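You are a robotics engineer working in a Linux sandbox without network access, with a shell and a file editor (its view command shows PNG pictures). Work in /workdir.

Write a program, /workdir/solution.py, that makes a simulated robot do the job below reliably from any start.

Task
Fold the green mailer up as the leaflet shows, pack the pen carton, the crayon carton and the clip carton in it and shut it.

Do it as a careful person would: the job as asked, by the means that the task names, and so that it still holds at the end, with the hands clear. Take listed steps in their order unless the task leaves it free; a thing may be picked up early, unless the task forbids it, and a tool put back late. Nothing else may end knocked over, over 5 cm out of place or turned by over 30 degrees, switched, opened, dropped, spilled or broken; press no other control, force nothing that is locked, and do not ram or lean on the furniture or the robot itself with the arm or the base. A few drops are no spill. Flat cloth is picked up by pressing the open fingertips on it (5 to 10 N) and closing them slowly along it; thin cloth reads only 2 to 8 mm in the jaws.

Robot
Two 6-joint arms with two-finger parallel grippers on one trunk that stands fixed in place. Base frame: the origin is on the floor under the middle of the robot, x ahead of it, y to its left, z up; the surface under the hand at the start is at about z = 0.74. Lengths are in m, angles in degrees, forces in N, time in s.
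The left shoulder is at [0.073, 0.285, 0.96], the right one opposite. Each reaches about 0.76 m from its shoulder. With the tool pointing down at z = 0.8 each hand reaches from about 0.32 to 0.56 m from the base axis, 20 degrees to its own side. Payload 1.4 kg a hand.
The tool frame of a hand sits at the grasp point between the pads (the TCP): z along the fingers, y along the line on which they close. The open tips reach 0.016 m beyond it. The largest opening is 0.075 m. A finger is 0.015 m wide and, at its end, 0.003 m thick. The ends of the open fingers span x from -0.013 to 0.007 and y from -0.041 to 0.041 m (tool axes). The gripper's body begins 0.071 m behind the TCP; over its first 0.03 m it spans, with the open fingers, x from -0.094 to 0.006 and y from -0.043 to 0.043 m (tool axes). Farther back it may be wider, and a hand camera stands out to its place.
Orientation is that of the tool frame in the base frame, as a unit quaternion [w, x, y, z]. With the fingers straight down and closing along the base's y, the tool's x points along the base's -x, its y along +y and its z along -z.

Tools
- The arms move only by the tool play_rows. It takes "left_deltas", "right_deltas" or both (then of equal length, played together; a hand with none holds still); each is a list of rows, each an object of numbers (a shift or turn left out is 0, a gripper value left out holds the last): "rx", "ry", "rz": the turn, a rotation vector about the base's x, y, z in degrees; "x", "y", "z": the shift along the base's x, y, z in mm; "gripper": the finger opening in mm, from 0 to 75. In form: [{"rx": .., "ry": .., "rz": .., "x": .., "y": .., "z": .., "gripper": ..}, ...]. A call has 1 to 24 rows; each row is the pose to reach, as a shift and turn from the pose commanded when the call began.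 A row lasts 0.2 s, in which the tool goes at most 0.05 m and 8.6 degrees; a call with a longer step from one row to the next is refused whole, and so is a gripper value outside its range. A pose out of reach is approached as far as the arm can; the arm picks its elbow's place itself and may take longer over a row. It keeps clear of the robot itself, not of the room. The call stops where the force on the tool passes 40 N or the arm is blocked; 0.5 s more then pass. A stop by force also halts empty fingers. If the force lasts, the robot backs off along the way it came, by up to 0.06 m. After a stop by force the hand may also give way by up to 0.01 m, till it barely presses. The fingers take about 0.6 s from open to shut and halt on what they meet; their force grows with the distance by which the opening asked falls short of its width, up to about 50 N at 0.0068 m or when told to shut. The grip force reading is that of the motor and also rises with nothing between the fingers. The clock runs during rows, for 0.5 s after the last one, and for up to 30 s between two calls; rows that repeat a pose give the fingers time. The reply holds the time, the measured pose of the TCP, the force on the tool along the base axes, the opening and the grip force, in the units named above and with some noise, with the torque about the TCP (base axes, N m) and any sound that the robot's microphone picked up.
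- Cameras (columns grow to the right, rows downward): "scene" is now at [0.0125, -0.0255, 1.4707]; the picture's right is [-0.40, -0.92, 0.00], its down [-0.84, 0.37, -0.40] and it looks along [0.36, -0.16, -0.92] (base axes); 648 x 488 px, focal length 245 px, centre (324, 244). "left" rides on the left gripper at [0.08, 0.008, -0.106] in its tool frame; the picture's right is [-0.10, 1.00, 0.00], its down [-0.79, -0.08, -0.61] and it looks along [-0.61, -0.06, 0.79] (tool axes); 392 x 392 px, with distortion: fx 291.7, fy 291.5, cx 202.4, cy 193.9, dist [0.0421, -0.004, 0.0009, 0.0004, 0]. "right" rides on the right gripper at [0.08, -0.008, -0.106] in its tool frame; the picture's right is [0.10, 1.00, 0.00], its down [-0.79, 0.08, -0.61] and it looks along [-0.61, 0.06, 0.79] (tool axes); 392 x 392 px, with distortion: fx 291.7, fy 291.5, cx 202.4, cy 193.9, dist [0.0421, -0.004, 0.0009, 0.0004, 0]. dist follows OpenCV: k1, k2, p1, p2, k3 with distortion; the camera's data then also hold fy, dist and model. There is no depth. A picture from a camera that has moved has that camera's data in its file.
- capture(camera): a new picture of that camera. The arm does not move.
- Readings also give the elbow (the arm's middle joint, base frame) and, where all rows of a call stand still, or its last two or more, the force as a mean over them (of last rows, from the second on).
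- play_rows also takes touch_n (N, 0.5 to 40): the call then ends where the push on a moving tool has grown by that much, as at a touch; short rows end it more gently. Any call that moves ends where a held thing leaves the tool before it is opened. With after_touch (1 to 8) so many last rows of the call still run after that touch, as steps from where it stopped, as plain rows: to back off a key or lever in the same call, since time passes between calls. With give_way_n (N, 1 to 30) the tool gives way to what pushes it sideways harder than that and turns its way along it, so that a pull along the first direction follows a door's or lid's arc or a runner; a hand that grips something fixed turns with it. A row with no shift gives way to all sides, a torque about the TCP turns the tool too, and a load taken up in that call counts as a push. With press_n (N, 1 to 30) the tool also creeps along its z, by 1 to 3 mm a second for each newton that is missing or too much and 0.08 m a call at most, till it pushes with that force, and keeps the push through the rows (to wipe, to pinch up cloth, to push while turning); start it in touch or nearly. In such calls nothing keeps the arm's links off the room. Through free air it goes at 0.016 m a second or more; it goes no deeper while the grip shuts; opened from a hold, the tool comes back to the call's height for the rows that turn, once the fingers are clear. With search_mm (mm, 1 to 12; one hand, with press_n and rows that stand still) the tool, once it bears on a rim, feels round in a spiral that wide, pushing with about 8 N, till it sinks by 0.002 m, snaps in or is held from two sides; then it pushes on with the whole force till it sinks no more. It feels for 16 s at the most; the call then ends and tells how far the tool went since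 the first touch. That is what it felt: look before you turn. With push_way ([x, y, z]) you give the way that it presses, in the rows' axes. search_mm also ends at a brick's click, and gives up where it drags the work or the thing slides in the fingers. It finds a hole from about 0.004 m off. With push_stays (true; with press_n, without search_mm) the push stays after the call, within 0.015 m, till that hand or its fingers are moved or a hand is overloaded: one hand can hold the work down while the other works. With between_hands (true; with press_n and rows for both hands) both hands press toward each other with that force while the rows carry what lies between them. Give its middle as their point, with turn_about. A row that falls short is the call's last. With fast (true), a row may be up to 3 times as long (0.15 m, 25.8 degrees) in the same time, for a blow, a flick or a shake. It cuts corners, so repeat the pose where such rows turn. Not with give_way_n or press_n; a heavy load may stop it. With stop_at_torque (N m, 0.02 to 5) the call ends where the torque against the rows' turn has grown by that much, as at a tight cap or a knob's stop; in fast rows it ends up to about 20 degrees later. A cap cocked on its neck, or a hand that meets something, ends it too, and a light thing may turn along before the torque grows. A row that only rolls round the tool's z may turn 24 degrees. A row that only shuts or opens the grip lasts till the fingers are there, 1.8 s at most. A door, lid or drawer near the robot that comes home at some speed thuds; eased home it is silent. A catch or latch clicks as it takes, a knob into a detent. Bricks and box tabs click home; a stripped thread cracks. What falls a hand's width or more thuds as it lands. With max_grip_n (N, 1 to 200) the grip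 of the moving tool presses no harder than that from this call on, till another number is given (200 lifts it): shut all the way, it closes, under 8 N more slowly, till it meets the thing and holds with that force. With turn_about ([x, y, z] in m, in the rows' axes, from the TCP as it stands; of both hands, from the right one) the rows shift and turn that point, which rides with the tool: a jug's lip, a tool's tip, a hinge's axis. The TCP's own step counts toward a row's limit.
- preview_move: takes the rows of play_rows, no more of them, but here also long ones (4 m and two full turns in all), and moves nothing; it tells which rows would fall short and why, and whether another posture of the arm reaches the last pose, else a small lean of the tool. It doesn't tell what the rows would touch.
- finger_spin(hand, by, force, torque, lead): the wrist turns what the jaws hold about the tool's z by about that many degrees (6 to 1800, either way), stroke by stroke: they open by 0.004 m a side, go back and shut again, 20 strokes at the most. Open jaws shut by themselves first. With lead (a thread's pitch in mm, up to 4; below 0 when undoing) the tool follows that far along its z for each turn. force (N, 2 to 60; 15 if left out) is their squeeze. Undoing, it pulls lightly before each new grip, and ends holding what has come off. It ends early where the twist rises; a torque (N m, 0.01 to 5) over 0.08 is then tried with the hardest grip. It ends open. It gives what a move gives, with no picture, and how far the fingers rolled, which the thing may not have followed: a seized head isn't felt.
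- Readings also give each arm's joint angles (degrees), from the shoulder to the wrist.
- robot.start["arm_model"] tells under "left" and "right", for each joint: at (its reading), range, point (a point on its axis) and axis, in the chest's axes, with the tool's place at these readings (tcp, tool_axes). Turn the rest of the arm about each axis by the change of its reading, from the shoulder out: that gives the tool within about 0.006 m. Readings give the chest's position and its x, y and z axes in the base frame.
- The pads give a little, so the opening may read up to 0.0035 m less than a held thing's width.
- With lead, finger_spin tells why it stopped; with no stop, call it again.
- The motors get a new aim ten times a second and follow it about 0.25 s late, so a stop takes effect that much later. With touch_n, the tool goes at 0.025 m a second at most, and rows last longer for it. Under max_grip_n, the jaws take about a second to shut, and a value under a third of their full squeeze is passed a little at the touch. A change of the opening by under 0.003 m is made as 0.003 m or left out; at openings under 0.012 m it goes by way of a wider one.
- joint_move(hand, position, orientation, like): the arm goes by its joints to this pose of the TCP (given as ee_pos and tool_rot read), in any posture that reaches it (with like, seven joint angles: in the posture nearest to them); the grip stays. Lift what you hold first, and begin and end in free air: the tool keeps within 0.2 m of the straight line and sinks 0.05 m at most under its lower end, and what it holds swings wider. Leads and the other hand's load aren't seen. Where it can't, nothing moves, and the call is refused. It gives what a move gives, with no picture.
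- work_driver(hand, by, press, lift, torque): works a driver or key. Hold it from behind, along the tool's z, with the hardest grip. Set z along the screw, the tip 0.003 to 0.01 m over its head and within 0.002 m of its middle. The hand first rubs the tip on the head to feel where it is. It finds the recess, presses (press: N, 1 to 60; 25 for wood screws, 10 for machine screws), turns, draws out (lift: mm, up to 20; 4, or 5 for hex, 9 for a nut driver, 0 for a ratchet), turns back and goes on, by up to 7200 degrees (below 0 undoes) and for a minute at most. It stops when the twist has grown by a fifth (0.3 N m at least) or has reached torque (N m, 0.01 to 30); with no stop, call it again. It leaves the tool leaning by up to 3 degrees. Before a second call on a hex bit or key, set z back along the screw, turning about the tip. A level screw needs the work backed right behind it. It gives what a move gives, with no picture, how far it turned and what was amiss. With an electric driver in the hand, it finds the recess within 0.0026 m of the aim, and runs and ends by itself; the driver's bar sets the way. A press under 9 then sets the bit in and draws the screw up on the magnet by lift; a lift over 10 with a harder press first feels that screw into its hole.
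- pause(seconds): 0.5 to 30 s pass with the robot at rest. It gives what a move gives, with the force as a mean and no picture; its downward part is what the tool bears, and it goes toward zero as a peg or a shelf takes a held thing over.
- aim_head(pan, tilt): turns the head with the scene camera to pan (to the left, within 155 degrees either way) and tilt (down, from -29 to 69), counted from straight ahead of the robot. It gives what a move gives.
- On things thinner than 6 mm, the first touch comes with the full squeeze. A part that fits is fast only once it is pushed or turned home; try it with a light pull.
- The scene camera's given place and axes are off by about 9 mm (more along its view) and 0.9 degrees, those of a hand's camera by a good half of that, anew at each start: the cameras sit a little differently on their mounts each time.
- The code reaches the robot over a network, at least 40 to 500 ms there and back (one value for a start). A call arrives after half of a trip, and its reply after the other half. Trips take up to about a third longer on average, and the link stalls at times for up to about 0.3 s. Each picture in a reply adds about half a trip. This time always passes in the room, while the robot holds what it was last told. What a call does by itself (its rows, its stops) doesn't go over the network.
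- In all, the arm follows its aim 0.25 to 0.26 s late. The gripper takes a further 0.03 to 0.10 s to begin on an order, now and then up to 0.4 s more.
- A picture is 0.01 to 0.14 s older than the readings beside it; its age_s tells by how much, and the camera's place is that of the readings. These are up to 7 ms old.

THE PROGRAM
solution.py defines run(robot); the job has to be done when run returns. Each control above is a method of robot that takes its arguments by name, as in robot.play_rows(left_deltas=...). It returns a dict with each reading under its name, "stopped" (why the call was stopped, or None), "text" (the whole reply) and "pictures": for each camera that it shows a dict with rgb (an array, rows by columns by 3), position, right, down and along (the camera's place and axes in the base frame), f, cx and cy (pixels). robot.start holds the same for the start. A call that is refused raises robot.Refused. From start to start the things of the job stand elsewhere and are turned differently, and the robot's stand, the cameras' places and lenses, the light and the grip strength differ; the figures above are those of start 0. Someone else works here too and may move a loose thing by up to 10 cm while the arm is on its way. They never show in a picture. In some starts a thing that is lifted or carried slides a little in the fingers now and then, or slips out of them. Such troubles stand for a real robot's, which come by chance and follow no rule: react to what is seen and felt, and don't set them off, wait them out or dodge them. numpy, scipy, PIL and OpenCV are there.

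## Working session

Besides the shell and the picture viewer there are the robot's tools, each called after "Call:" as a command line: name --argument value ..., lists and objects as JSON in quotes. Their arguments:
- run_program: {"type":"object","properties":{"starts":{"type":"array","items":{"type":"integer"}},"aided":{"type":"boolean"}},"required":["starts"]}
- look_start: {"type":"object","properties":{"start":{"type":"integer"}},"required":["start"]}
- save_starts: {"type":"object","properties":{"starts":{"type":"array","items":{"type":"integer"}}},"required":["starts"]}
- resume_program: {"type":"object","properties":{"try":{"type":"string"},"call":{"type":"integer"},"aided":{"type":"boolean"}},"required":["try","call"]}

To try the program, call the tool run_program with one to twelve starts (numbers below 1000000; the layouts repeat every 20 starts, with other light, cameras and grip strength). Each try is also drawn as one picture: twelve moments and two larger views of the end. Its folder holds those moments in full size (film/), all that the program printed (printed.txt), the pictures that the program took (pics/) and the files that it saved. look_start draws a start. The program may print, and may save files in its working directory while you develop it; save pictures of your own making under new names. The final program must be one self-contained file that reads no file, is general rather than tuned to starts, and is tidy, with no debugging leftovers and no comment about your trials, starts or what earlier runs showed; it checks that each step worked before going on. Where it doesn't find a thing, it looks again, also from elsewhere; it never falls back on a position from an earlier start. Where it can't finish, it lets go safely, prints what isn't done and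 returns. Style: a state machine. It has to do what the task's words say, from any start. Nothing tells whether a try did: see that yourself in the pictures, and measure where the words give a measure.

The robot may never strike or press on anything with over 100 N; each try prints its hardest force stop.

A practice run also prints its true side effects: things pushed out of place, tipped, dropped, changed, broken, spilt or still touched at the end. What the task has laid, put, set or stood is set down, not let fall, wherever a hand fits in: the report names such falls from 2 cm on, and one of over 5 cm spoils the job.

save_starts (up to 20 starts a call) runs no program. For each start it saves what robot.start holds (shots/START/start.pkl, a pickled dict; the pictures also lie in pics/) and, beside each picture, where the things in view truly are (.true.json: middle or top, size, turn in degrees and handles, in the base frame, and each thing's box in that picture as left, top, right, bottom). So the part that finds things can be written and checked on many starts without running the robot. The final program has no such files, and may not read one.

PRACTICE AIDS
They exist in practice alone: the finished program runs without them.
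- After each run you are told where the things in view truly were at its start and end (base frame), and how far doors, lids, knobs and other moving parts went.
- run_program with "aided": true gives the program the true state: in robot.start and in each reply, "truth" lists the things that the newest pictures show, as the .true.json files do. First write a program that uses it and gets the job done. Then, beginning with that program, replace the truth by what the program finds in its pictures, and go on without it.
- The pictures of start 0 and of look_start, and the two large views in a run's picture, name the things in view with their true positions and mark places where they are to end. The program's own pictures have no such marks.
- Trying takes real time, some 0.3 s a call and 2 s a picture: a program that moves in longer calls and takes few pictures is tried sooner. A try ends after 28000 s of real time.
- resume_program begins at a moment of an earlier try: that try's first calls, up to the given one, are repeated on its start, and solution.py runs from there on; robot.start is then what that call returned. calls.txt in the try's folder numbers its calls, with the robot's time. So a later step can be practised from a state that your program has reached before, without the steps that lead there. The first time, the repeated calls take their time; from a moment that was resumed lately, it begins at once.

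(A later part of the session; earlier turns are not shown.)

Call:
run_program --starts '[4003,4006,4007,4009,4012,4013,4014,4015,4017,4019]' --aided true

```text
start 4003: the program ran to its end; ended at 847 s after 542 calls; force stops 0; side effects: none; picture: runs/115_start4003/film.png
truly, at the start (base frame, m): green mailer middle [0.359, 0.006, 0.741], turned -87.0 degrees; pen carton middle [0.6, 0.289, 0.748], turned -71.0 degrees; green mailer inside top [0.363, 0.006, 0.743], turned -87.0 degrees; crayon carton middle [0.398, 0.34, 0.748], turned -80.0 degrees; clip carton middle [0.422, -0.344, 0.749], turned -72.0 degrees; green mailer right front ear middle [0.275, -0.124, 0.741], turned to -0.0 degrees (shut 90.0, open 0.0); green mailer right outer wall middle [0.367, -0.134, 0.741], turned to -0.0 degrees (shut 90.0, open 0.0); green mailer right wall top middle [0.369, -0.174, 0.741], turned to 0.0 degrees (shut 90.0, open 0.0); green mailer right inner wall middle [0.371, -0.213, 0.741], turned to 0.0 degrees (shut 90.0, open 0.0); green mailer front wall middle [0.266, 0.001, 0.741], turned to -0.0 degrees (shut 90.0, open 0.0); green mailer right back ear middle [0.458, -0.114, 0.741], turned to 0.0 degrees (shut 90.0, open 0.0); green mailer left front ear middle [0.261, 0.126, 0.741], turned to -0.0 degrees (shut 90.0, open 0.0); green mailer left outer wall middle [0.351, 0.146, 0.741], turned to -0.0 degrees (shut 90.0, open 0.0); green mailer left wall top middle [0.349, 0.185, 0.741], turned to 0.0 degrees (shut 90.0, open 0.0); green mailer back wall middle [0.452, 0.011, 0.741], turned to -0.0 degrees (shut 90.0, open 0.0); green mailer left inner wall middle [0.347, 0.224, 0.741], turned to 0.0 degrees (shut 90.0, open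 0.0)
truly, at the end (base frame, m): green mailer middle [0.372, -0.039, 0.741], turned -81.0 degrees; green mailer left wall top middle [0.356, 0.06, 0.815], turned to 87.2 degrees (shut 90.0, open 0.0); green mailer right wall top middle [0.388, -0.138, 0.815], turned to 87.9 degrees (shut 90.0, open 0.0); green mailer left outer wall middle [0.355, 0.063, 0.778], turned to 89.6 degrees (shut 90.0, open 0.0); green mailer left lid wing middle [0.359, 0.052, 0.785], turned to 91.1 degrees (shut 90.0, open 0.0); green mailer left inner wall middle [0.356, 0.056, 0.779], turned to 92.2 degrees (shut 90.0, open 0.0); green mailer right outer wall middle [0.388, -0.141, 0.778], turned to 89.6 degrees (shut 90.0, open 0.0); green mailer right inner wall middle [0.387, -0.134, 0.779], turned to 91.5 degrees (shut 90.0, open 0.0); green mailer right lid wing middle [0.388, -0.129, 0.785], turned to 90.7 degrees (shut 90.0, open 0.0); green mailer lid middle [0.372, -0.039, 0.812], turned to 91.3 degrees (shut 90.0, open 0.0); green mailer front wall middle [0.316, -0.048, 0.778], turned to 89.3 degrees (shut 90.0, open 0.0); green mailer back wall middle [0.427, -0.03, 0.778], turned to 91.0 degrees (shut 90.0, open 0.0); sealed card mailer middle [0.612, -0.355, 0.744], turned -96.0 degrees
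truly, parts that move: green mailer right front ear turns from 90 (shut) to 0 (open) degrees: -0 at the start, -70.1 to 172 on the way, 89.6 at the end; green mailer right outer wall turns from 90 (shut) to 0 (open) degrees: -0 at the start, -0.2 to 90.6 on the way, 89.6 at the end; green mailer right wall top turns from 90 (shut) to 0 (open) degrees: 0 at the start, 0 to 98.9 on the way, 87.9 at the end; green mailer right inner wall turns from 90 (shut) to 0 (open) degrees: 0 at the start, 0 to 109.7 on the way, 91.5 at the end; green mailer front wall turns from 90 (shut) to 0 (open) degrees: -0 at the start, -0 to 159 on the way, 89.3 at the end; green mailer right back ear turns from 90 (shut) to 0 (open) degrees: 0 at the start, -1.1 to 172 on the way, 89.5 at the end; green mailer left front ear turns from 90 (shut) to 0 (open) degrees: -0 at the start, -70.1 to 172 on the way, 89.5 at the end; green mailer left outer wall turns from 90 (shut) to 0 (open) degrees: -0 at the start, -0 to 90.5 on the way, 89.6 at the end
The mailer is folded, packed and shut.
END 542 bw=91 fw=89 liw=92 llw=91 low=90 lwt=87 lid=91 rfe=90 riw=92 rlw=91 row=90 rwt=88 tf=88 @372,-39,9

start 4006: the program ran to its end; ended at 752 s after 552 calls; force stops 0; side effects: none; picture: runs/115_start4006/film.png
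truly, at the start (base frame, m): green mailer middle [0.314, -0.077, 0.741], turned -109.0 degrees; pen carton middle [0.561, 0.159, 0.748], turned -116.0 degrees; green mailer inside top [0.318, -0.079, 0.743], turned -109.0 degrees; crayon carton middle [0.385, 0.24, 0.748], turned -90.0 degrees; clip carton middle [0.375, -0.431, 0.749], turned -88.0 degrees; green mailer right back ear middle [0.359, -0.226, 0.741], turned to 0.0 degrees (shut 90.0, open 0.0); green mailer left wall top middle [0.373, 0.092, 0.741], turned to 0.0 degrees (shut 90.0, open 0.0); green mailer left outer wall middle [0.36, 0.055, 0.741], turned to -0.0 degrees (shut 90.0, open 0.0); green mailer left front ear middle [0.269, 0.071, 0.741], turned to -0.0 degrees (shut 90.0, open 0.0); green mailer left inner wall middle [0.386, 0.129, 0.741], turned to 0.0 degrees (shut 90.0, open 0.0); green mailer right lid wing middle [0.448, -0.251, 0.741], turned to 0.0 degrees (shut 90.0, open 0.0); green mailer right outer wall middle [0.268, -0.21, 0.741], turned to -0.0 degrees (shut 90.0, open 0.0); green mailer right wall top middle [0.255, -0.247, 0.741], turned to 0.0 degrees (shut 90.0, open 0.0); green mailer right inner wall middle [0.242, -0.284, 0.741], turned to 0.0 degrees (shut 90.0, open 0.0); green mailer back wall middle [0.402, -0.108, 0.741], turned to -0.0 degrees (shut 90.0, open 0.0); green mailer left back ear middle [0.442, 0.01, 0.741], turned to 0.0 degrees (shut 90.0, open 0.0)
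truly, at the end (base frame, m): green mailer middle [0.378, -0.029, 0.741], turned -81.0 degrees; green mailer left wall top middle [0.362, 0.07, 0.815], turned to 88.8 degrees (shut 90.0, open 0.0); green mailer right wall top middle [0.393, -0.128, 0.815], turned to 87.8 degrees (shut 90.0, open 0.0); green mailer left outer wall middle [0.362, 0.074, 0.778], turned to 89.6 degrees (shut 90.0, open 0.0); green mailer right outer wall middle [0.394, -0.131, 0.778], turned to 89.6 degrees (shut 90.0, open 0.0); green mailer left lid wing middle [0.366, 0.063, 0.785], turned to 89.2 degrees (shut 90.0, open 0.0); green mailer left inner wall middle [0.363, 0.067, 0.779], turned to 90.7 degrees (shut 90.0, open 0.0); green mailer right lid wing middle [0.394, -0.12, 0.785], turned to 89.2 degrees (shut 90.0, open 0.0); green mailer right inner wall middle [0.393, -0.124, 0.779], turned to 91.6 degrees (shut 90.0, open 0.0); green mailer lid middle [0.378, -0.028, 0.812], turned to 91.4 degrees (shut 90.0, open 0.0); green mailer front wall middle [0.322, -0.037, 0.778], turned to 89.3 degrees (shut 90.0, open 0.0); green mailer back wall middle [0.433, -0.02, 0.778], turned to 91.0 degrees (shut 90.0, open 0.0); sealed card mailer middle [0.574, -0.485, 0.744], turned -102.0 degrees; yellow t-shirt middle [0.478, 0.529, 0.772], its own corners (two of the hem, then the upper outer ends) [[0.399, 0.525, 0.741], [0.471, 0.533, 0.741], [0.527, 0.431, 0.741], [0.423, 0.606, 0.741]], the middle of its top edge [0.562, 0.507, 0.745], 21% lying open
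truly, parts that move: green mailer right back ear turns from 90 (shut) to 0 (open) degrees: 0 at the start, -1.9 to 172 on the way, 89.5 at the end; green mailer left wall top turns from 90 (shut) to 0 (open) degrees: 0 at the start, -0.1 to 98.6 on the way, 88.8 at the end; green mailer left outer wall turns from 90 (shut) to 0 (open) degrees: -0 at the start, -0.1 to 90.4 on the way, 89.6 at the end; green mailer left front ear turns from 90 (shut) to 0 (open) degrees: -0 at the start, -45.4 to 172 on the way, 89.5 at the end; green mailer left inner wall turns from 90 (shut) to 0 (open) degrees: 0 at the start, -0.1 to 98.1 on the way, 90.7 at the end; green mailer right lid wing turns from 90 (shut) to 0 (open) degrees: 0 at the start, 0 to 162.8 on the way, 89.2 at the end; green mailer right outer wall turns from 90 (shut) to 0 (open) degrees: -0 at the start, -0.1 to 90.7 on the way, 89.6 at the end; green mailer right wall top turns from 90 (shut) to 0 (open) degrees: 0 at the start, 0 to 97.4 on the way, 87.8 at the end
The mailer is folded, packed and shut.
END 552 bw=91 fw=89 lfe=90 liw=91 llw=89 low=90 lwt=89 lid=91 rfe=90 riw=92 rlw=89 row=90 rwt=88 tf=88 @378,-29,9

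start 4007: the program ran to its end; ended at 864 s after 552 calls; force stops 0; side effects: none; picture: runs/115_start4007/film.png
truly, at the start (base frame, m): green mailer middle [0.343, -0.058, 0.741], turned -88.0 degrees; pen carton middle [0.587, 0.24, 0.748], turned -112.0 degrees; green mailer inside top [0.347, -0.058, 0.743], turned -88.0 degrees; crayon carton middle [0.41, 0.269, 0.748], turned -100.0 degrees; clip carton middle [0.397, -0.392, 0.749], turned -79.0 degrees; green mailer left wall top middle [0.337, 0.122, 0.741], turned to 0.0 degrees (shut 90.0, open 0.0); green mailer left outer wall middle [0.338, 0.082, 0.741], turned to -0.0 degrees (shut 90.0, open 0.0); green mailer right outer wall middle [0.347, -0.198, 0.741], turned to -0.0 degrees (shut 90.0, open 0.0); green mailer left inner wall middle [0.335, 0.161, 0.741], turned to 0.0 degrees (shut 90.0, open 0.0); green mailer right wall top middle [0.349, -0.238, 0.741], turned to 0.0 degrees (shut 90.0, open 0.0); green mailer left front ear middle [0.247, 0.064, 0.741], turned to -0.0 degrees (shut 90.0, open 0.0); green mailer right back ear middle [0.438, -0.18, 0.741], turned to 0.0 degrees (shut 90.0, open 0.0); green mailer right front ear middle [0.255, -0.186, 0.741], turned to -0.0 degrees (shut 90.0, open 0.0); green mailer right inner wall middle [0.35, -0.277, 0.741], turned to 0.0 degrees (shut 90.0, open 0.0); green mailer left back ear middle [0.43, 0.07, 0.741], turned to 0.0 degrees (shut 90.0, open 0.0); green mailer back wall middle [0.436, -0.055, 0.741], turned to -0.0 degrees (shut 90.0, open 0.0)
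truly, at the end (base frame, m): green mailer middle [0.356, -0.036, 0.741], turned -74.0 degrees; green mailer left wall top middle [0.329, 0.061, 0.815], turned to 86.6 degrees (shut 90.0, open 0.0); green mailer right wall top middle [0.382, -0.132, 0.815], turned to 90.1 degrees (shut 90.0, open 0.0); green mailer left outer wall middle [0.328, 0.064, 0.778], turned to 89.6 degrees (shut 90.0, open 0.0); green mailer left lid wing middle [0.333, 0.053, 0.785], turned to 90.2 degrees (shut 90.0, open 0.0); green mailer left inner wall middle [0.33, 0.057, 0.779], turned to 92.9 degrees (shut 90.0, open 0.0); green mailer right outer wall middle [0.383, -0.136, 0.778], turned to 89.6 degrees (shut 90.0, open 0.0); green mailer right inner wall middle [0.381, -0.129, 0.779], turned to 89.3 degrees (shut 90.0, open 0.0); green mailer right lid wing middle [0.382, -0.124, 0.785], turned to 91.2 degrees (shut 90.0, open 0.0); green mailer front wall middle [0.301, -0.051, 0.778], turned to 89.3 degrees (shut 90.0, open 0.0); green mailer lid middle [0.356, -0.036, 0.812], turned to 91.4 degrees (shut 90.0, open 0.0); green mailer back wall middle [0.409, -0.021, 0.778], turned to 91.0 degrees (shut 90.0, open 0.0); sealed card mailer middle [0.643, -0.459, 0.744], turned -88.0 degrees; yellow t-shirt middle [0.528, 0.579, 0.772], its own corners (two of the hem, then the upper outer ends) [[0.449, 0.575, 0.741], [0.521, 0.583, 0.741], [0.577, 0.481, 0.741], [0.473, 0.656, 0.741]], the middle of its top edge [0.612, 0.557, 0.745], 21% lying open
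truly, parts that move: green mailer left wall top turns from 90 (shut) to 0 (open) degrees: 0 at the start, 0 to 98.1 on the way, 86.6 at the end; green mailer left outer wall turns from 90 (shut) to 0 (open) degrees: -0 at the start, -0 to 90.5 on the way, 89.6 at the end; green mailer right outer wall turns from 90 (shut) to 0 (open) degrees: -0 at the start, -0.2 to 90.6 on the way, 89.6 at the end; green mailer left inner wall turns from 90 (shut) to 0 (open) degrees: 0 at the start, -0.1 to 111.1 on the way, 92.9 at the end; green mailer right wall top turns from 90 (shut) to 0 (open) degrees: 0 at the start, 0 to 98.7 on the way, 90.1 at the end; green mailer left front ear turns from 90 (shut) to 0 (open) degrees: -0 at the start, -69.9 to 172 on the way, 89.5 at the end; green mailer right back ear turns from 90 (shut) to 0 (open) degrees: 0 at the start, -1.4 to 172 on the way, 89.6 at the end; green mailer right front ear turns from 90 (shut) to 0 (open) degrees: -0 at the start, -69.9 to 172 on the way, 89.5 at the end
The mailer is folded, packed and shut.
END 552 bw=91 fw=89 lfe=90 liw=93 llw=90 low=90 lwt=87 lid=91 rfe=90 riw=89 rlw=91 row=90 rwt=90 tf=88 @356,-36,16

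start 4009: the program ran to its end; ended at 814 s after 562 calls; force stops 0; side effects: none; picture: runs/115_start4009/film.png
truly, at the start (base frame, m): green mailer middle [0.443, -0.155, 0.741], turned -96.0 degrees; pen carton middle [0.658, 0.149, 0.748], turned -81.0 degrees; green mailer inside top [0.447, -0.155, 0.743], turned -96.0 degrees; crayon carton middle [0.446, 0.18, 0.748], turned -109.0 degrees; clip carton middle [0.455, -0.49, 0.749], turned -90.0 degrees; green mailer right front ear middle [0.34, -0.27, 0.741], turned to -0.0 degrees (shut 90.0, open 0.0); green mailer front wall middle [0.351, -0.146, 0.741], turned to 0.0 degrees (shut 90.0, open 0.0); green mailer right outer wall middle [0.43, -0.294, 0.741], turned to -0.0 degrees (shut 90.0, open 0.0); green mailer right wall top middle [0.426, -0.334, 0.741], turned to 0.0 degrees (shut 90.0, open 0.0); green mailer right inner wall middle [0.422, -0.373, 0.741], turned to 0.0 degrees (shut 90.0, open 0.0); green mailer right back ear middle [0.522, -0.288, 0.741], turned to 0.0 degrees (shut 90.0, open 0.0); green mailer left front ear middle [0.364, -0.021, 0.741], turned to -0.0 degrees (shut 90.0, open 0.0); green mailer back wall middle [0.536, -0.164, 0.741], turned to -0.0 degrees (shut 90.0, open 0.0); yellow t-shirt middle [0.578, 0.479, 0.772], its own corners (two of the hem, then the upper outer ends) [[0.499, 0.475, 0.741], [0.571, 0.483, 0.741], [0.627, 0.381, 0.741], [0.523, 0.556, 0.741]], the middle of its top edge [0.662, 0.457, 0.745], 21% lying open; green mailer left outer wall middle [0.457, -0.015, 0.741], turned to -0.0 degrees (shut 90.0, open 0.0); green mailer right lid wing middle [0.615, -0.291, 0.741], turned to 0.0 degrees (shut 90.0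, open 0.0)
truly, at the end (base frame, m): green mailer left wall top middle [0.354, 0.067, 0.815], turned to 88.8 degrees (shut 90.0, open 0.0); green mailer right wall top middle [0.379, -0.132, 0.815], turned to 88.6 degrees (shut 90.0, open 0.0); green mailer left outer wall middle [0.354, 0.071, 0.778], turned to 89.6 degrees (shut 90.0, open 0.0); green mailer right outer wall middle [0.38, -0.135, 0.778], turned to 89.6 degrees (shut 90.0, open 0.0); green mailer left lid wing middle [0.357, 0.06, 0.785], turned to 89.7 degrees (shut 90.0, open 0.0); green mailer left inner wall middle [0.355, 0.064, 0.779], turned to 90.7 degrees (shut 90.0, open 0.0); green mailer right inner wall middle [0.379, -0.128, 0.779], turned to 90.8 degrees (shut 90.0, open 0.0); green mailer right lid wing middle [0.38, -0.123, 0.785], turned to 90.7 degrees (shut 90.0, open 0.0); green mailer lid middle [0.367, -0.032, 0.812], turned to 91.4 degrees (shut 90.0, open 0.0); green mailer front wall middle [0.31, -0.039, 0.778], turned to 89.3 degrees (shut 90.0, open 0.0); green mailer back wall middle [0.422, -0.025, 0.778], turned to 91.0 degrees (shut 90.0, open 0.0); yellow t-shirt middle [0.578, 0.479, 0.772], its own corners (two of the hem, then the upper outer ends) [[0.499, 0.475, 0.741], [0.571, 0.483, 0.741], [0.627, 0.381, 0.741], [0.523, 0.556, 0.741]], the middle of its top edge [0.662, 0.457, 0.745], 21% lying open; sealed card mailer middle [0.642, -0.52, 0.744], turned -93.0 degrees
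truly, parts that move: green mailer right front ear turns from 90 (shut) to 0 (open) degrees: -0 at the start, -60.9 to 172 on the way, 89.5 at the end; green mailer front wall turns from 90 (shut) to 0 (open) degrees: 0 at the start, 0 to 156.2 on the way, 89.3 at the end; green mailer right outer wall turns from 90 (shut) to 0 (open) degrees: -0 at the start, -0 to 90.6 on the way, 89.6 at the end; green mailer right wall top turns from 90 (shut) to 0 (open) degrees: 0 at the start, 0 to 98.9 on the way, 88.6 at the end; green mailer right inner wall turns from 90 (shut) to 0 (open) degrees: 0 at the start, 0 to 107.6 on the way, 90.8 at the end; green mailer right back ear turns from 90 (shut) to 0 (open) degrees: 0 at the start, -0.6 to 172 on the way, 89.5 at the end; green mailer left front ear turns from 90 (shut) to 0 (open) degrees: -0 at the start, -60.9 to 172 on the way, 89.5 at the end; green mailer back wall turns from 90 (shut) to 0 (open) degrees: -0 at the start, -0.3 to 134.7 on the way, 91 at the end
The mailer is folded, packed and shut.
END 562 bw=91 fw=89 lfe=90 liw=91 llw=90 low=90 lwt=89 lid=91 rfe=90 riw=91 rlw=91 row=90 rwt=89 tf=88 @367,-32,7

start 4012: the program ran to its end; ended at 927 s after 545 calls; force stops 0; side effects: none; picture: runs/115_start4012/film.png
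truly, at the start (base frame, m): green mailer middle [0.339, -0.076, 0.741], turned -98.0 degrees; pen carton middle [0.523, 0.197, 0.748], turned -97.0 degrees; green mailer inside top [0.343, -0.077, 0.743], turned -98.0 degrees; crayon carton middle [0.385, 0.24, 0.748], turned -90.0 degrees; clip carton middle [0.381, -0.432, 0.749], turned -85.0 degrees; green mailer right outer wall middle [0.32, -0.215, 0.741], turned to -0.0 degrees (shut 90.0, open 0.0); green mailer right wall top middle [0.315, -0.255, 0.741], turned to 0.0 degrees (shut 90.0, open 0.0); green mailer left wall top middle [0.363, 0.102, 0.741], turned to 0.0 degrees (shut 90.0, open 0.0); green mailer right back ear middle [0.413, -0.213, 0.741], turned to 0.0 degrees (shut 90.0, open 0.0); green mailer left inner wall middle [0.368, 0.141, 0.741], turned to 0.0 degrees (shut 90.0, open 0.0); green mailer left outer wall middle [0.357, 0.062, 0.741], turned to -0.0 degrees (shut 90.0, open 0.0); green mailer right inner wall middle [0.309, -0.293, 0.741], turned to 0.0 degrees (shut 90.0, open 0.0); green mailer left front ear middle [0.265, 0.06, 0.741], turned to -0.0 degrees (shut 90.0, open 0.0); green mailer right front ear middle [0.231, -0.188, 0.741], turned to -0.0 degrees (shut 90.0, open 0.0); green mailer back wall middle [0.431, -0.089, 0.741], turned to -0.0 degrees (shut 90.0, open 0.0); green mailer left back ear middle [0.446, 0.035, 0.741], turned to 0.0 degrees (shut 90.0, open 0.0)
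truly, at the end (base frame, m): green mailer middle [0.387, -0.035, 0.741], turned -80.0 degrees; green mailer left wall top middle [0.37, 0.064, 0.815], turned to 85.3 degrees (shut 90.0, open 0.0); green mailer right wall top middle [0.405, -0.134, 0.815], turned to 88.6 degrees (shut 90.0, open 0.0); green mailer left outer wall middle [0.369, 0.067, 0.778], turned to 89.6 degrees (shut 90.0, open 0.0); green mailer right outer wall middle [0.405, -0.137, 0.778], turned to 89.6 degrees (shut 90.0, open 0.0); green mailer left inner wall middle [0.371, 0.06, 0.779], turned to 94.1 degrees (shut 90.0, open 0.0); green mailer right inner wall middle [0.404, -0.13, 0.779], turned to 90.8 degrees (shut 90.0, open 0.0); green mailer right lid wing middle [0.405, -0.125, 0.785], turned to 91.5 degrees (shut 90.0, open 0.0); green mailer lid middle [0.388, -0.035, 0.812], turned to 91.4 degrees (shut 90.0, open 0.0); green mailer front wall middle [0.331, -0.045, 0.778], turned to 89.3 degrees (shut 90.0, open 0.0); green mailer back wall middle [0.442, -0.025, 0.778], turned to 91.0 degrees (shut 90.0, open 0.0); sealed card mailer middle [0.56, -0.471, 0.744], turned -98.0 degrees; yellow t-shirt middle [0.478, 0.529, 0.772], its own corners (two of the hem, then the upper outer ends) [[0.399, 0.525, 0.741], [0.471, 0.533, 0.741], [0.527, 0.431, 0.741], [0.423, 0.606, 0.741]], the middle of its top edge [0.562, 0.507, 0.745], 21% lying open
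truly, parts that move: green mailer right outer wall turns from 90 (shut) to 0 (open) degrees: -0 at the start, -0.1 to 90.6 on the way, 89.6 at the end; green mailer right wall top turns from 90 (shut) to 0 (open) degrees: 0 at the start, 0 to 98.7 on the way, 88.6 at the end; green mailer left wall top turns from 90 (shut) to 0 (open) degrees: 0 at the start, 0 to 98.1 on the way, 85.3 at the end; green mailer right back ear turns from 90 (shut) to 0 (open) degrees: 0 at the start, -1.9 to 172 on the way, 89.5 at the end; green mailer left inner wall turns from 90 (shut) to 0 (open) degrees: 0 at the start, -0.1 to 109.7 on the way, 94.1 at the end; green mailer left outer wall turns from 90 (shut) to 0 (open) degrees: -0 at the start, -0 to 90.5 on the way, 89.6 at the end; green mailer right inner wall turns from 90 (shut) to 0 (open) degrees: 0 at the start, 0 to 110.6 on the way, 90.8 at the end; green mailer left front ear turns from 90 (shut) to 0 (open) degrees: -0 at the start, -62.3 to 172 on the way, 89.5 at the end
The mailer is folded, packed and shut.
END 545 bw=91 fw=89 lfe=90 liw=94 llw=92 low=90 lwt=85 lid=91 rfe=90 riw=91 rlw=92 row=90 rwt=89 tf=88 @387,-35,10

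start 4013: the program ran to its end; ended at 831 s after 556 calls; force stops 0; side effects: none; picture: runs/115_start4013/film.png
truly, at the start (base frame, m): green mailer middle [0.344, 0.01, 0.741], turned -90.0 degrees; pen carton middle [0.496, 0.235, 0.748], turned -101.0 degrees; green mailer inside top [0.348, 0.01, 0.743], turned -90.0 degrees; crayon carton middle [0.382, 0.334, 0.748], turned -97.0 degrees; clip carton middle [0.391, -0.336, 0.749], turned -61.0 degrees; green mailer left wall top middle [0.344, 0.19, 0.741], turned to 0.0 degrees (shut 90.0, open 0.0); green mailer left inner wall middle [0.344, 0.229, 0.741], turned to 0.0 degrees (shut 90.0, open 0.0); green mailer left outer wall middle [0.344, 0.15, 0.741], turned to -0.0 degrees (shut 90.0, open 0.0); green mailer left front ear middle [0.253, 0.135, 0.741], turned to -0.0 degrees (shut 90.0, open 0.0); green mailer left back ear middle [0.436, 0.135, 0.741], turned to 0.0 degrees (shut 90.0, open 0.0); green mailer right front ear middle [0.253, -0.116, 0.741], turned to -0.0 degrees (shut 90.0, open 0.0); green mailer front wall middle [0.252, 0.01, 0.741], turned to 0.0 degrees (shut 90.0, open 0.0); green mailer right outer wall middle [0.345, -0.13, 0.741], turned to -0.0 degrees (shut 90.0, open 0.0); green mailer left lid wing middle [0.528, 0.129, 0.741], turned to 0.0 degrees (shut 90.0, open 0.0); green mailer right wall top middle [0.345, -0.17, 0.741], turned to 0.0 degrees (shut 90.0, open 0.0); green mailer back wall middle [0.438, 0.01, 0.741], turned to -0.0 degrees (shut 90.0, open 0.0)
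truly, at the end (base frame, m): green mailer middle [0.383, -0.031, 0.741], turned -81.0 degrees; green mailer left wall top middle [0.368, 0.068, 0.815], turned to 87.9 degrees (shut 90.0, open 0.0); green mailer right wall top middle [0.399, -0.13, 0.815], turned to 88.6 degrees (shut 90.0, open 0.0); green mailer left outer wall middle [0.367, 0.071, 0.778], turned to 89.6 degrees (shut 90.0, open 0.0); green mailer right outer wall middle [0.399, -0.134, 0.778], turned to 89.6 degrees (shut 90.0, open 0.0); green mailer left lid wing middle [0.371, 0.06, 0.785], turned to 90.7 degrees (shut 90.0, open 0.0); green mailer left inner wall middle [0.368, 0.064, 0.779], turned to 91.5 degrees (shut 90.0, open 0.0); green mailer right inner wall middle [0.398, -0.126, 0.779], turned to 90.8 degrees (shut 90.0, open 0.0); green mailer right lid wing middle [0.399, -0.122, 0.785], turned to 90.6 degrees (shut 90.0, open 0.0); green mailer lid middle [0.384, -0.031, 0.812], turned to 91.4 degrees (shut 90.0, open 0.0); green mailer front wall middle [0.327, -0.04, 0.778], turned to 89.3 degrees (shut 90.0, open 0.0); sealed card mailer middle [0.57, -0.403, 0.744], turned -85.0 degrees; green mailer back wall middle [0.438, -0.023, 0.778], turned to 91.0 degrees (shut 90.0, open 0.0); yellow t-shirt middle [0.478, 0.629, 0.772], its own corners (two of the hem, then the upper outer ends) [[0.399, 0.625, 0.741], [0.471, 0.633, 0.741], [0.527, 0.531, 0.741], [0.423, 0.706, 0.741]], the middle of its top edge [0.562, 0.607, 0.745], 21% lying open
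truly, parts that move: green mailer left wall top turns from 90 (shut) to 0 (open) degrees: 0 at the start, -0.1 to 99 on the way, 87.9 at the end; green mailer left inner wall turns from 90 (shut) to 0 (open) degrees: 0 at the start, 0 to 107.2 on the way, 91.5 at the end; green mailer left outer wall turns from 90 (shut) to 0 (open) degrees: -0 at the start, -0 to 90.5 on the way, 89.6 at the end; green mailer left front ear turns from 90 (shut) to 0 (open) degrees: -0 at the start, -53.5 to 172 on the way, 89.5 at the end; green mailer left back ear turns from 90 (shut) to 0 (open) degrees: 0 at the start, -3.7 to 172 on the way, 89.5 at the end; green mailer right front ear turns from 90 (shut) to 0 (open) degrees: -0 at the start, -53.5 to 172 on the way, 89.5 at the end; green mailer front wall turns from 90 (shut) to 0 (open) degrees: 0 at the start, 0 to 153.9 on the way, 89.3 at the end; green mailer right outer wall turns from 90 (shut) to 0 (open) degrees: -0 at the start, -0 to 90.6 on the way, 89.6 at the end
The mailer is folded, packed and shut.
END 556 bw=91 fw=89 lfe=90 liw=92 llw=91 low=90 lwt=88 lid=91 rfe=90 riw=91 rlw=91 row=90 rwt=89 tf=88 @383,-31,9

start 4014: the program ran to its end; ended at 791 s after 555 calls; force stops 0; side effects: none; picture: runs/115_start4014/film.png
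truly, at the start (base frame, m): green mailer middle [0.297, -0.086, 0.741], turned -106.0 degrees; pen carton middle [0.503, 0.195, 0.748], turned -121.0 degrees; green mailer inside top [0.3, -0.087, 0.743], turned -106.0 degrees; crayon carton middle [0.379, 0.233, 0.748], turned -99.0 degrees; clip carton middle [0.37, -0.437, 0.749], turned -91.0 degrees; green mailer left front ear middle [0.242, 0.059, 0.741], turned to -0.0 degrees (shut 90.0, open 0.0); green mailer left outer wall middle [0.334, 0.049, 0.741], turned to -0.0 degrees (shut 90.0, open 0.0); green mailer left wall top middle [0.345, 0.087, 0.741], turned to 0.0 degrees (shut 90.0, open 0.0); green mailer right back ear middle [0.351, -0.231, 0.741], turned to 0.0 degrees (shut 90.0, open 0.0); green mailer left inner wall middle [0.356, 0.125, 0.741], turned to 0.0 degrees (shut 90.0, open 0.0); green mailer front wall middle [0.207, -0.061, 0.741], turned to -0.0 degrees (shut 90.0, open 0.0); green mailer right outer wall middle [0.259, -0.221, 0.741], turned to -0.0 degrees (shut 90.0, open 0.0); green mailer right wall top middle [0.248, -0.259, 0.741], turned to 0.0 degrees (shut 90.0, open 0.0); green mailer right inner wall middle [0.237, -0.297, 0.741], turned to 0.0 degrees (shut 90.0, open 0.0); green mailer left back ear middle [0.419, 0.01, 0.741], turned to 0.0 degrees (shut 90.0, open 0.0); green mailer right lid wing middle [0.442, -0.25, 0.741], turned to 0.0 degrees (shut 90.0, open 0.0)
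truly, at the end (base frame, m): green mailer middle [0.357, -0.04, 0.741], turned -84.0 degrees; green mailer left wall top middle [0.347, 0.06, 0.815], turned to 88.0 degrees (shut 90.0, open 0.0); green mailer right wall top middle [0.367, -0.14, 0.815], turned to 89.4 degrees (shut 90.0, open 0.0); green mailer left outer wall middle [0.347, 0.063, 0.778], turned to 89.6 degrees (shut 90.0, open 0.0); green mailer right outer wall middle [0.368, -0.143, 0.778], turned to 89.6 degrees (shut 90.0, open 0.0); green mailer left lid wing middle [0.35, 0.052, 0.785], turned to 89.3 degrees (shut 90.0, open 0.0); green mailer left inner wall middle [0.348, 0.056, 0.779], turned to 91.5 degrees (shut 90.0, open 0.0); green mailer right inner wall middle [0.367, -0.136, 0.779], turned to 90.0 degrees (shut 90.0, open 0.0); green mailer right lid wing middle [0.368, -0.131, 0.785], turned to 91.0 degrees (shut 90.0, open 0.0); green mailer lid middle [0.358, -0.04, 0.812], turned to 91.4 degrees (shut 90.0, open 0.0); green mailer front wall middle [0.301, -0.045, 0.778], turned to 89.3 degrees (shut 90.0, open 0.0); green mailer back wall middle [0.413, -0.034, 0.778], turned to 91.0 degrees (shut 90.0, open 0.0); sealed card mailer middle [0.571, -0.468, 0.744], turned -89.0 degrees; yellow t-shirt middle [0.478, 0.529, 0.772], its own corners (two of the hem, then the upper outer ends) [[0.399, 0.525, 0.741], [0.471, 0.533, 0.741], [0.527, 0.431, 0.741], [0.423, 0.606, 0.741]], the middle of its top edge [0.562, 0.507, 0.745], 21% lying open
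truly, parts that move: green mailer left front ear turns from 90 (shut) to 0 (open) degrees: -0 at the start, -63.3 to 172 on the way, 89.5 at the end; green mailer left outer wall turns from 90 (shut) to 0 (open) degrees: -0 at the start, -0 to 90.5 on the way, 89.6 at the end; green mailer left wall top turns from 90 (shut) to 0 (open) degrees: 0 at the start, -0.1 to 98.5 on the way, 88 at the end; green mailer right back ear turns from 90 (shut) to 0 (open) degrees: 0 at the start, -3.7 to 172 on the way, 89.5 at the end; green mailer left inner wall turns from 90 (shut) to 0 (open) degrees: 0 at the start, -0.1 to 104.2 on the way, 91.5 at the end; green mailer front wall turns from 90 (shut) to 0 (open) degrees: -0 at the start, -0 to 157.2 on the way, 89.3 at the end; green mailer right outer wall turns from 90 (shut) to 0 (open) degrees: -0 at the start, -0 to 90.6 on the way, 89.6 at the end; green mailer right wall top turns from 90 (shut) to 0 (open) degrees: 0 at the start, 0 to 99 on the way, 89.4 at the end
The mailer is folded, packed and shut.
END 555 bw=91 fw=89 lfe=90 liw=92 llw=89 low=90 lwt=88 lid=91 rfe=90 riw=90 rlw=91 row=90 rwt=89 tf=88 @357,-40,6

start 4015: the program ran to its end; ended at 1014 s after 586 calls; force stops 0; side effects: none; picture: runs/115_start4015/film.png
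truly, at the start (base frame, m): green mailer middle [0.338, -0.034, 0.741], turned -83.0 degrees; pen carton middle [0.5, 0.227, 0.748], turned -115.0 degrees; green mailer inside top [0.342, -0.034, 0.743], turned -83.0 degrees; crayon carton middle [0.373, 0.29, 0.748], turned -94.0 degrees; clip carton middle [0.347, -0.385, 0.749], turned -87.0 degrees; green mailer left inner wall middle [0.31, 0.183, 0.741], turned to 0.0 degrees (shut 90.0, open 0.0); green mailer left wall top middle [0.315, 0.144, 0.741], turned to 0.0 degrees (shut 90.0, open 0.0); green mailer left outer wall middle [0.32, 0.105, 0.741], turned to -0.0 degrees (shut 90.0, open 0.0); green mailer left back ear middle [0.412, 0.102, 0.741], turned to 0.0 degrees (shut 90.0, open 0.0); green mailer left lid wing middle [0.505, 0.108, 0.741], turned to 0.0 degrees (shut 90.0, open 0.0); green mailer left front ear middle [0.231, 0.078, 0.741], turned to -0.0 degrees (shut 90.0, open 0.0); green mailer right front ear middle [0.263, -0.17, 0.741], turned to -0.0 degrees (shut 90.0, open 0.0); green mailer right outer wall middle [0.356, -0.173, 0.741], turned to -0.0 degrees (shut 90.0, open 0.0); green mailer right wall top middle [0.361, -0.212, 0.741], turned to 0.0 degrees (shut 90.0, open 0.0); green mailer front wall middle [0.246, -0.046, 0.741], turned to 0.0 degrees (shut 90.0, open 0.0); green mailer right inner wall middle [0.366, -0.251, 0.741], turned to 0.0 degrees (shut 90.0, open 0.0)
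truly, at the end (base frame, m): green mailer middle [0.368, -0.041, 0.741], turned -84.0 degrees; green mailer left wall top middle [0.358, 0.059, 0.815], turned to 86.9 degrees (shut 90.0, open 0.0); green mailer right wall top middle [0.379, -0.14, 0.815], turned to 88.5 degrees (shut 90.0, open 0.0); green mailer left outer wall middle [0.357, 0.062, 0.778], turned to 89.6 degrees (shut 90.0, open 0.0); green mailer right outer wall middle [0.379, -0.144, 0.778], turned to 89.6 degrees (shut 90.0, open 0.0); green mailer left inner wall middle [0.358, 0.055, 0.779], turned to 92.5 degrees (shut 90.0, open 0.0); green mailer right inner wall middle [0.378, -0.136, 0.779], turned to 90.9 degrees (shut 90.0, open 0.0); green mailer right lid wing middle [0.38, -0.131, 0.785], turned to 92.5 degrees (shut 90.0, open 0.0); green mailer lid middle [0.368, -0.041, 0.812], turned to 91.4 degrees (shut 90.0, open 0.0); green mailer front wall middle [0.312, -0.047, 0.778], turned to 89.3 degrees (shut 90.0, open 0.0); green mailer back wall middle [0.424, -0.035, 0.778], turned to 91.0 degrees (shut 90.0, open 0.0); sealed card mailer middle [0.605, -0.467, 0.744], turned -91.0 degrees; yellow t-shirt middle [0.478, 0.579, 0.772], its own corners (two of the hem, then the upper outer ends) [[0.399, 0.575, 0.741], [0.471, 0.583, 0.741], [0.527, 0.481, 0.741], [0.423, 0.656, 0.741]], the middle of its top edge [0.562, 0.557, 0.745], 21% lying open
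truly, parts that move: green mailer left inner wall turns from 90 (shut) to 0 (open) degrees: 0 at the start, -0.1 to 110.7 on the way, 92.5 at the end; green mailer left wall top turns from 90 (shut) to 0 (open) degrees: 0 at the start, -0.1 to 98.3 on the way, 86.9 at the end; green mailer left outer wall turns from 90 (shut) to 0 (open) degrees: -0 at the start, -0 to 90.5 on the way, 89.6 at the end; green mailer left back ear turns from 90 (shut) to 0 (open) degrees: 0 at the start, -3.9 to 172 on the way, 89.5 at the end; green mailer left lid wing turns from 90 (shut) to 0 (open) degrees: 0 at the start, -2.1 to 170.1 on the way, 98.1 at the end; green mailer left front ear turns from 90 (shut) to 0 (open) degrees: -0 at the start, -65.4 to 172 on the way, 89.5 at the end; green mailer right front ear turns from 90 (shut) to 0 (open) degrees: -0 at the start, -65.4 to 172 on the way, 89.6 at the end; green mailer right outer wall turns from 90 (shut) to 0 (open) degrees: -0 at the start, -0 to 90.6 on the way, 89.6 at the end
The mailer is folded, packed and shut.
END 586 bw=91 fw=89 liw=92 llw=98 low=90 lwt=87 lid=91 rfe=90 riw=91 rlw=92 row=90 rwt=88 tf=88 @368,-41,6

start 4017: the program ran to its end; ended at 732 s after 541 calls; force stops 0; side effects: none; picture: runs/115_start4017/film.png
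truly, at the start (base frame, m): green mailer middle [0.393, -0.077, 0.741], turned -90.0 degrees; pen carton middle [0.544, 0.161, 0.748], turned -101.0 degrees; green mailer inside top [0.397, -0.077, 0.743], turned -90.0 degrees; crayon carton middle [0.435, 0.24, 0.748], turned -90.0 degrees; clip carton middle [0.405, -0.431, 0.749], turned -60.0 degrees; green mailer left front ear middle [0.3, 0.047, 0.741], turned to -0.0 degrees (shut 90.0, open 0.0); green mailer left wall top middle [0.392, 0.102, 0.741], turned to 0.0 degrees (shut 90.0, open 0.0); green mailer left outer wall middle [0.392, 0.063, 0.741], turned to -0.0 degrees (shut 90.0, open 0.0); green mailer left inner wall middle [0.392, 0.142, 0.741], turned to 0.0 degrees (shut 90.0, open 0.0); green mailer left back ear middle [0.484, 0.048, 0.741], turned to 0.0 degrees (shut 90.0, open 0.0); green mailer front wall middle [0.3, -0.078, 0.741], turned to 0.0 degrees (shut 90.0, open 0.0); green mailer right front ear middle [0.302, -0.203, 0.741], turned to -0.0 degrees (shut 90.0, open 0.0); green mailer right outer wall middle [0.393, -0.218, 0.741], turned to -0.0 degrees (shut 90.0, open 0.0); green mailer right wall top middle [0.394, -0.257, 0.741], turned to 0.0 degrees (shut 90.0, open 0.0); green mailer back wall middle [0.486, -0.077, 0.741], turned to -0.0 degrees (shut 90.0, open 0.0); green mailer right inner wall middle [0.394, -0.297, 0.741], turned to 0.0 degrees (shut 90.0, open 0.0)
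truly, at the end (base frame, m): green mailer middle [0.378, -0.035, 0.741], turned -82.0 degrees; green mailer left wall top middle [0.364, 0.064, 0.815], turned to 86.0 degrees (shut 90.0, open 0.0); green mailer right wall top middle [0.391, -0.134, 0.815], turned to 89.4 degrees (shut 90.0, open 0.0); green mailer left outer wall middle [0.363, 0.067, 0.778], turned to 89.6 degrees (shut 90.0, open 0.0); green mailer right outer wall middle [0.392, -0.138, 0.778], turned to 89.6 degrees (shut 90.0, open 0.0); green mailer left inner wall middle [0.364, 0.06, 0.779], turned to 93.5 degrees (shut 90.0, open 0.0); green mailer right inner wall middle [0.391, -0.131, 0.779], turned to 90.0 degrees (shut 90.0, open 0.0); green mailer right lid wing middle [0.392, -0.125, 0.785], turned to 91.0 degrees (shut 90.0, open 0.0); green mailer lid middle [0.378, -0.035, 0.812], turned to 91.4 degrees (shut 90.0, open 0.0); green mailer front wall middle [0.321, -0.043, 0.778], turned to 89.3 degrees (shut 90.0, open 0.0); green mailer back wall middle [0.433, -0.027, 0.778], turned to 91.0 degrees (shut 90.0, open 0.0); sealed card mailer middle [0.593, -0.48, 0.744], turned -93.0 degrees; yellow t-shirt middle [0.528, 0.53, 0.772], its own corners (two of the hem, then the upper outer ends) [[0.449, 0.525, 0.741], [0.521, 0.533, 0.741], [0.577, 0.431, 0.741], [0.473, 0.606, 0.741]], the middle of its top edge [0.612, 0.507, 0.745], 21% lying open
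truly, parts that move: green mailer left front ear turns from 90 (shut) to 0 (open) degrees: -0 at the start, -48.4 to 172 on the way, 89.5 at the end; green mailer left wall top turns from 90 (shut) to 0 (open) degrees: 0 at the start, 0 to 98.5 on the way, 86 at the end; green mailer left outer wall turns from 90 (shut) to 0 (open) degrees: -0 at the start, -0 to 90.5 on the way, 89.6 at the end; green mailer left inner wall turns from 90 (shut) to 0 (open) degrees: 0 at the start, 0 to 109.3 on the way, 93.5 at the end; green mailer left back ear turns from 90 (shut) to 0 (open) degrees: 0 at the start, -3.1 to 172 on the way, 89.6 at the end; green mailer front wall turns from 90 (shut) to 0 (open) degrees: 0 at the start, 0 to 152.5 on the way, 89.3 at the end; green mailer right front ear turns from 90 (shut) to 0 (open) degrees: -0 at the start, -48.4 to 172 on the way, 89.6 at the end; green mailer right outer wall turns from 90 (shut) to 0 (open) degrees: -0 at the start, -0.5 to 90.7 on the way, 89.6 at the end
The mailer is folded, packed and shut.
END 541 bw=91 fw=89 lfe=90 liw=94 llw=89 low=90 lwt=86 lid=91 rfe=90 riw=90 rlw=91 row=90 rwt=89 tf=88 @378,-35,8

start 4019: the program ran to its end; ended at 843 s after 563 calls; force stops 0; side effects: none; picture: runs/115_start4019/film.png
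truly, at the start (base frame, m): green mailer middle [0.271, -0.072, 0.741], turned -96.0 degrees; pen carton middle [0.46, 0.132, 0.748], turned -116.0 degrees; green mailer inside top [0.275, -0.073, 0.743], turned -96.0 degrees; crayon carton middle [0.335, 0.24, 0.748], turned -90.0 degrees; clip carton middle [0.324, -0.437, 0.749], turned -90.0 degrees; green mailer left outer wall middle [0.284, 0.067, 0.741], turned to -0.0 degrees (shut 90.0, open 0.0); green mailer left wall top middle [0.288, 0.107, 0.741], turned to 0.0 degrees (shut 90.0, open 0.0); green mailer left front ear middle [0.192, 0.061, 0.741], turned to -0.0 degrees (shut 90.0, open 0.0); green mailer left back ear middle [0.374, 0.043, 0.741], turned to 0.0 degrees (shut 90.0, open 0.0); green mailer left inner wall middle [0.292, 0.146, 0.741], turned to 0.0 degrees (shut 90.0, open 0.0); green mailer front wall middle [0.178, -0.063, 0.741], turned to 0.0 degrees (shut 90.0, open 0.0); green mailer back wall middle [0.363, -0.082, 0.741], turned to -0.0 degrees (shut 90.0, open 0.0); green mailer right outer wall middle [0.257, -0.212, 0.741], turned to -0.0 degrees (shut 90.0, open 0.0); green mailer right back ear middle [0.35, -0.206, 0.741], turned to 0.0 degrees (shut 90.0, open 0.0); green mailer right wall top middle [0.253, -0.251, 0.741], turned to 0.0 degrees (shut 90.0, open 0.0); green mailer left lid wing middle [0.465, 0.028, 0.741], turned to 0.0 degrees (shut 90.0, open 0.0)
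truly, at the end (base frame, m): green mailer right wall top middle [0.389, -0.124, 0.815], turned to 88.3 degrees (shut 90.0, open 0.0); green mailer left wall top middle [0.35, 0.073, 0.815], turned to 86.4 degrees (shut 90.0, open 0.0); green mailer right outer wall middle [0.389, -0.127, 0.778], turned to 89.6 degrees (shut 90.0, open 0.0); green mailer left outer wall middle [0.349, 0.076, 0.778], turned to 89.6 degrees (shut 90.0, open 0.0); green mailer right lid wing middle [0.389, -0.115, 0.785], turned to 89.9 degrees (shut 90.0, open 0.0); green mailer right inner wall middle [0.388, -0.12, 0.779], turned to 91.1 degrees (shut 90.0, open 0.0); green mailer left inner wall middle [0.351, 0.069, 0.779], turned to 93.1 degrees (shut 90.0, open 0.0); green mailer lid middle [0.37, -0.025, 0.812], turned to 91.4 degrees (shut 90.0, open 0.0); green mailer front wall middle [0.313, -0.036, 0.778], turned to 89.3 degrees (shut 90.0, open 0.0); green mailer back wall middle [0.424, -0.015, 0.778], turned to 91.0 degrees (shut 90.0, open 0.0); sealed card mailer middle [0.502, -0.51, 0.744], turned -88.0 degrees; yellow t-shirt middle [0.428, 0.529, 0.772], its own corners (two of the hem, then the upper outer ends) [[0.349, 0.525, 0.741], [0.421, 0.533, 0.741], [0.477, 0.431, 0.741], [0.373, 0.606, 0.741]], the middle of its top edge [0.512, 0.507, 0.745], 21% lying open
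truly, parts that move: green mailer left outer wall turns from 90 (shut) to 0 (open) degrees: -0 at the start, -0 to 90.5 on the way, 89.6 at the end; green mailer left wall top turns from 90 (shut) to 0 (open) degrees: 0 at the start, -0.1 to 98.5 on the way, 86.4 at the end; green mailer left front ear turns from 90 (shut) to 0 (open) degrees: -0 at the start, -64 to 172 on the way, 89.6 at the end; green mailer left back ear turns from 90 (shut) to 0 (open) degrees: 0 at the start, -3.8 to 172 on the way, 89.5 at the end; green mailer left inner wall turns from 90 (shut) to 0 (open) degrees: 0 at the start, -0.1 to 110.3 on the way, 93.1 at the end; green mailer front wall turns from 90 (shut) to 0 (open) degrees: 0 at the start, 0 to 157.1 on the way, 89.3 at the end; green mailer back wall turns from 90 (shut) to 0 (open) degrees: -0 at the start, -0.2 to 134.9 on the way, 91 at the end; green mailer right outer wall turns from 90 (shut) to 0 (open) degrees: -0 at the start, -0 to 90.7 on the way, 89.6 at the end
The mailer is folded, packed and shut.
END 563 bw=91 fw=89 lfe=90 liw=93 llw=92 low=90 lwt=86 lid=91 rfe=90 riw=91 rlw=90 row=90 rwt=88 tf=88 @369,-25,11
```

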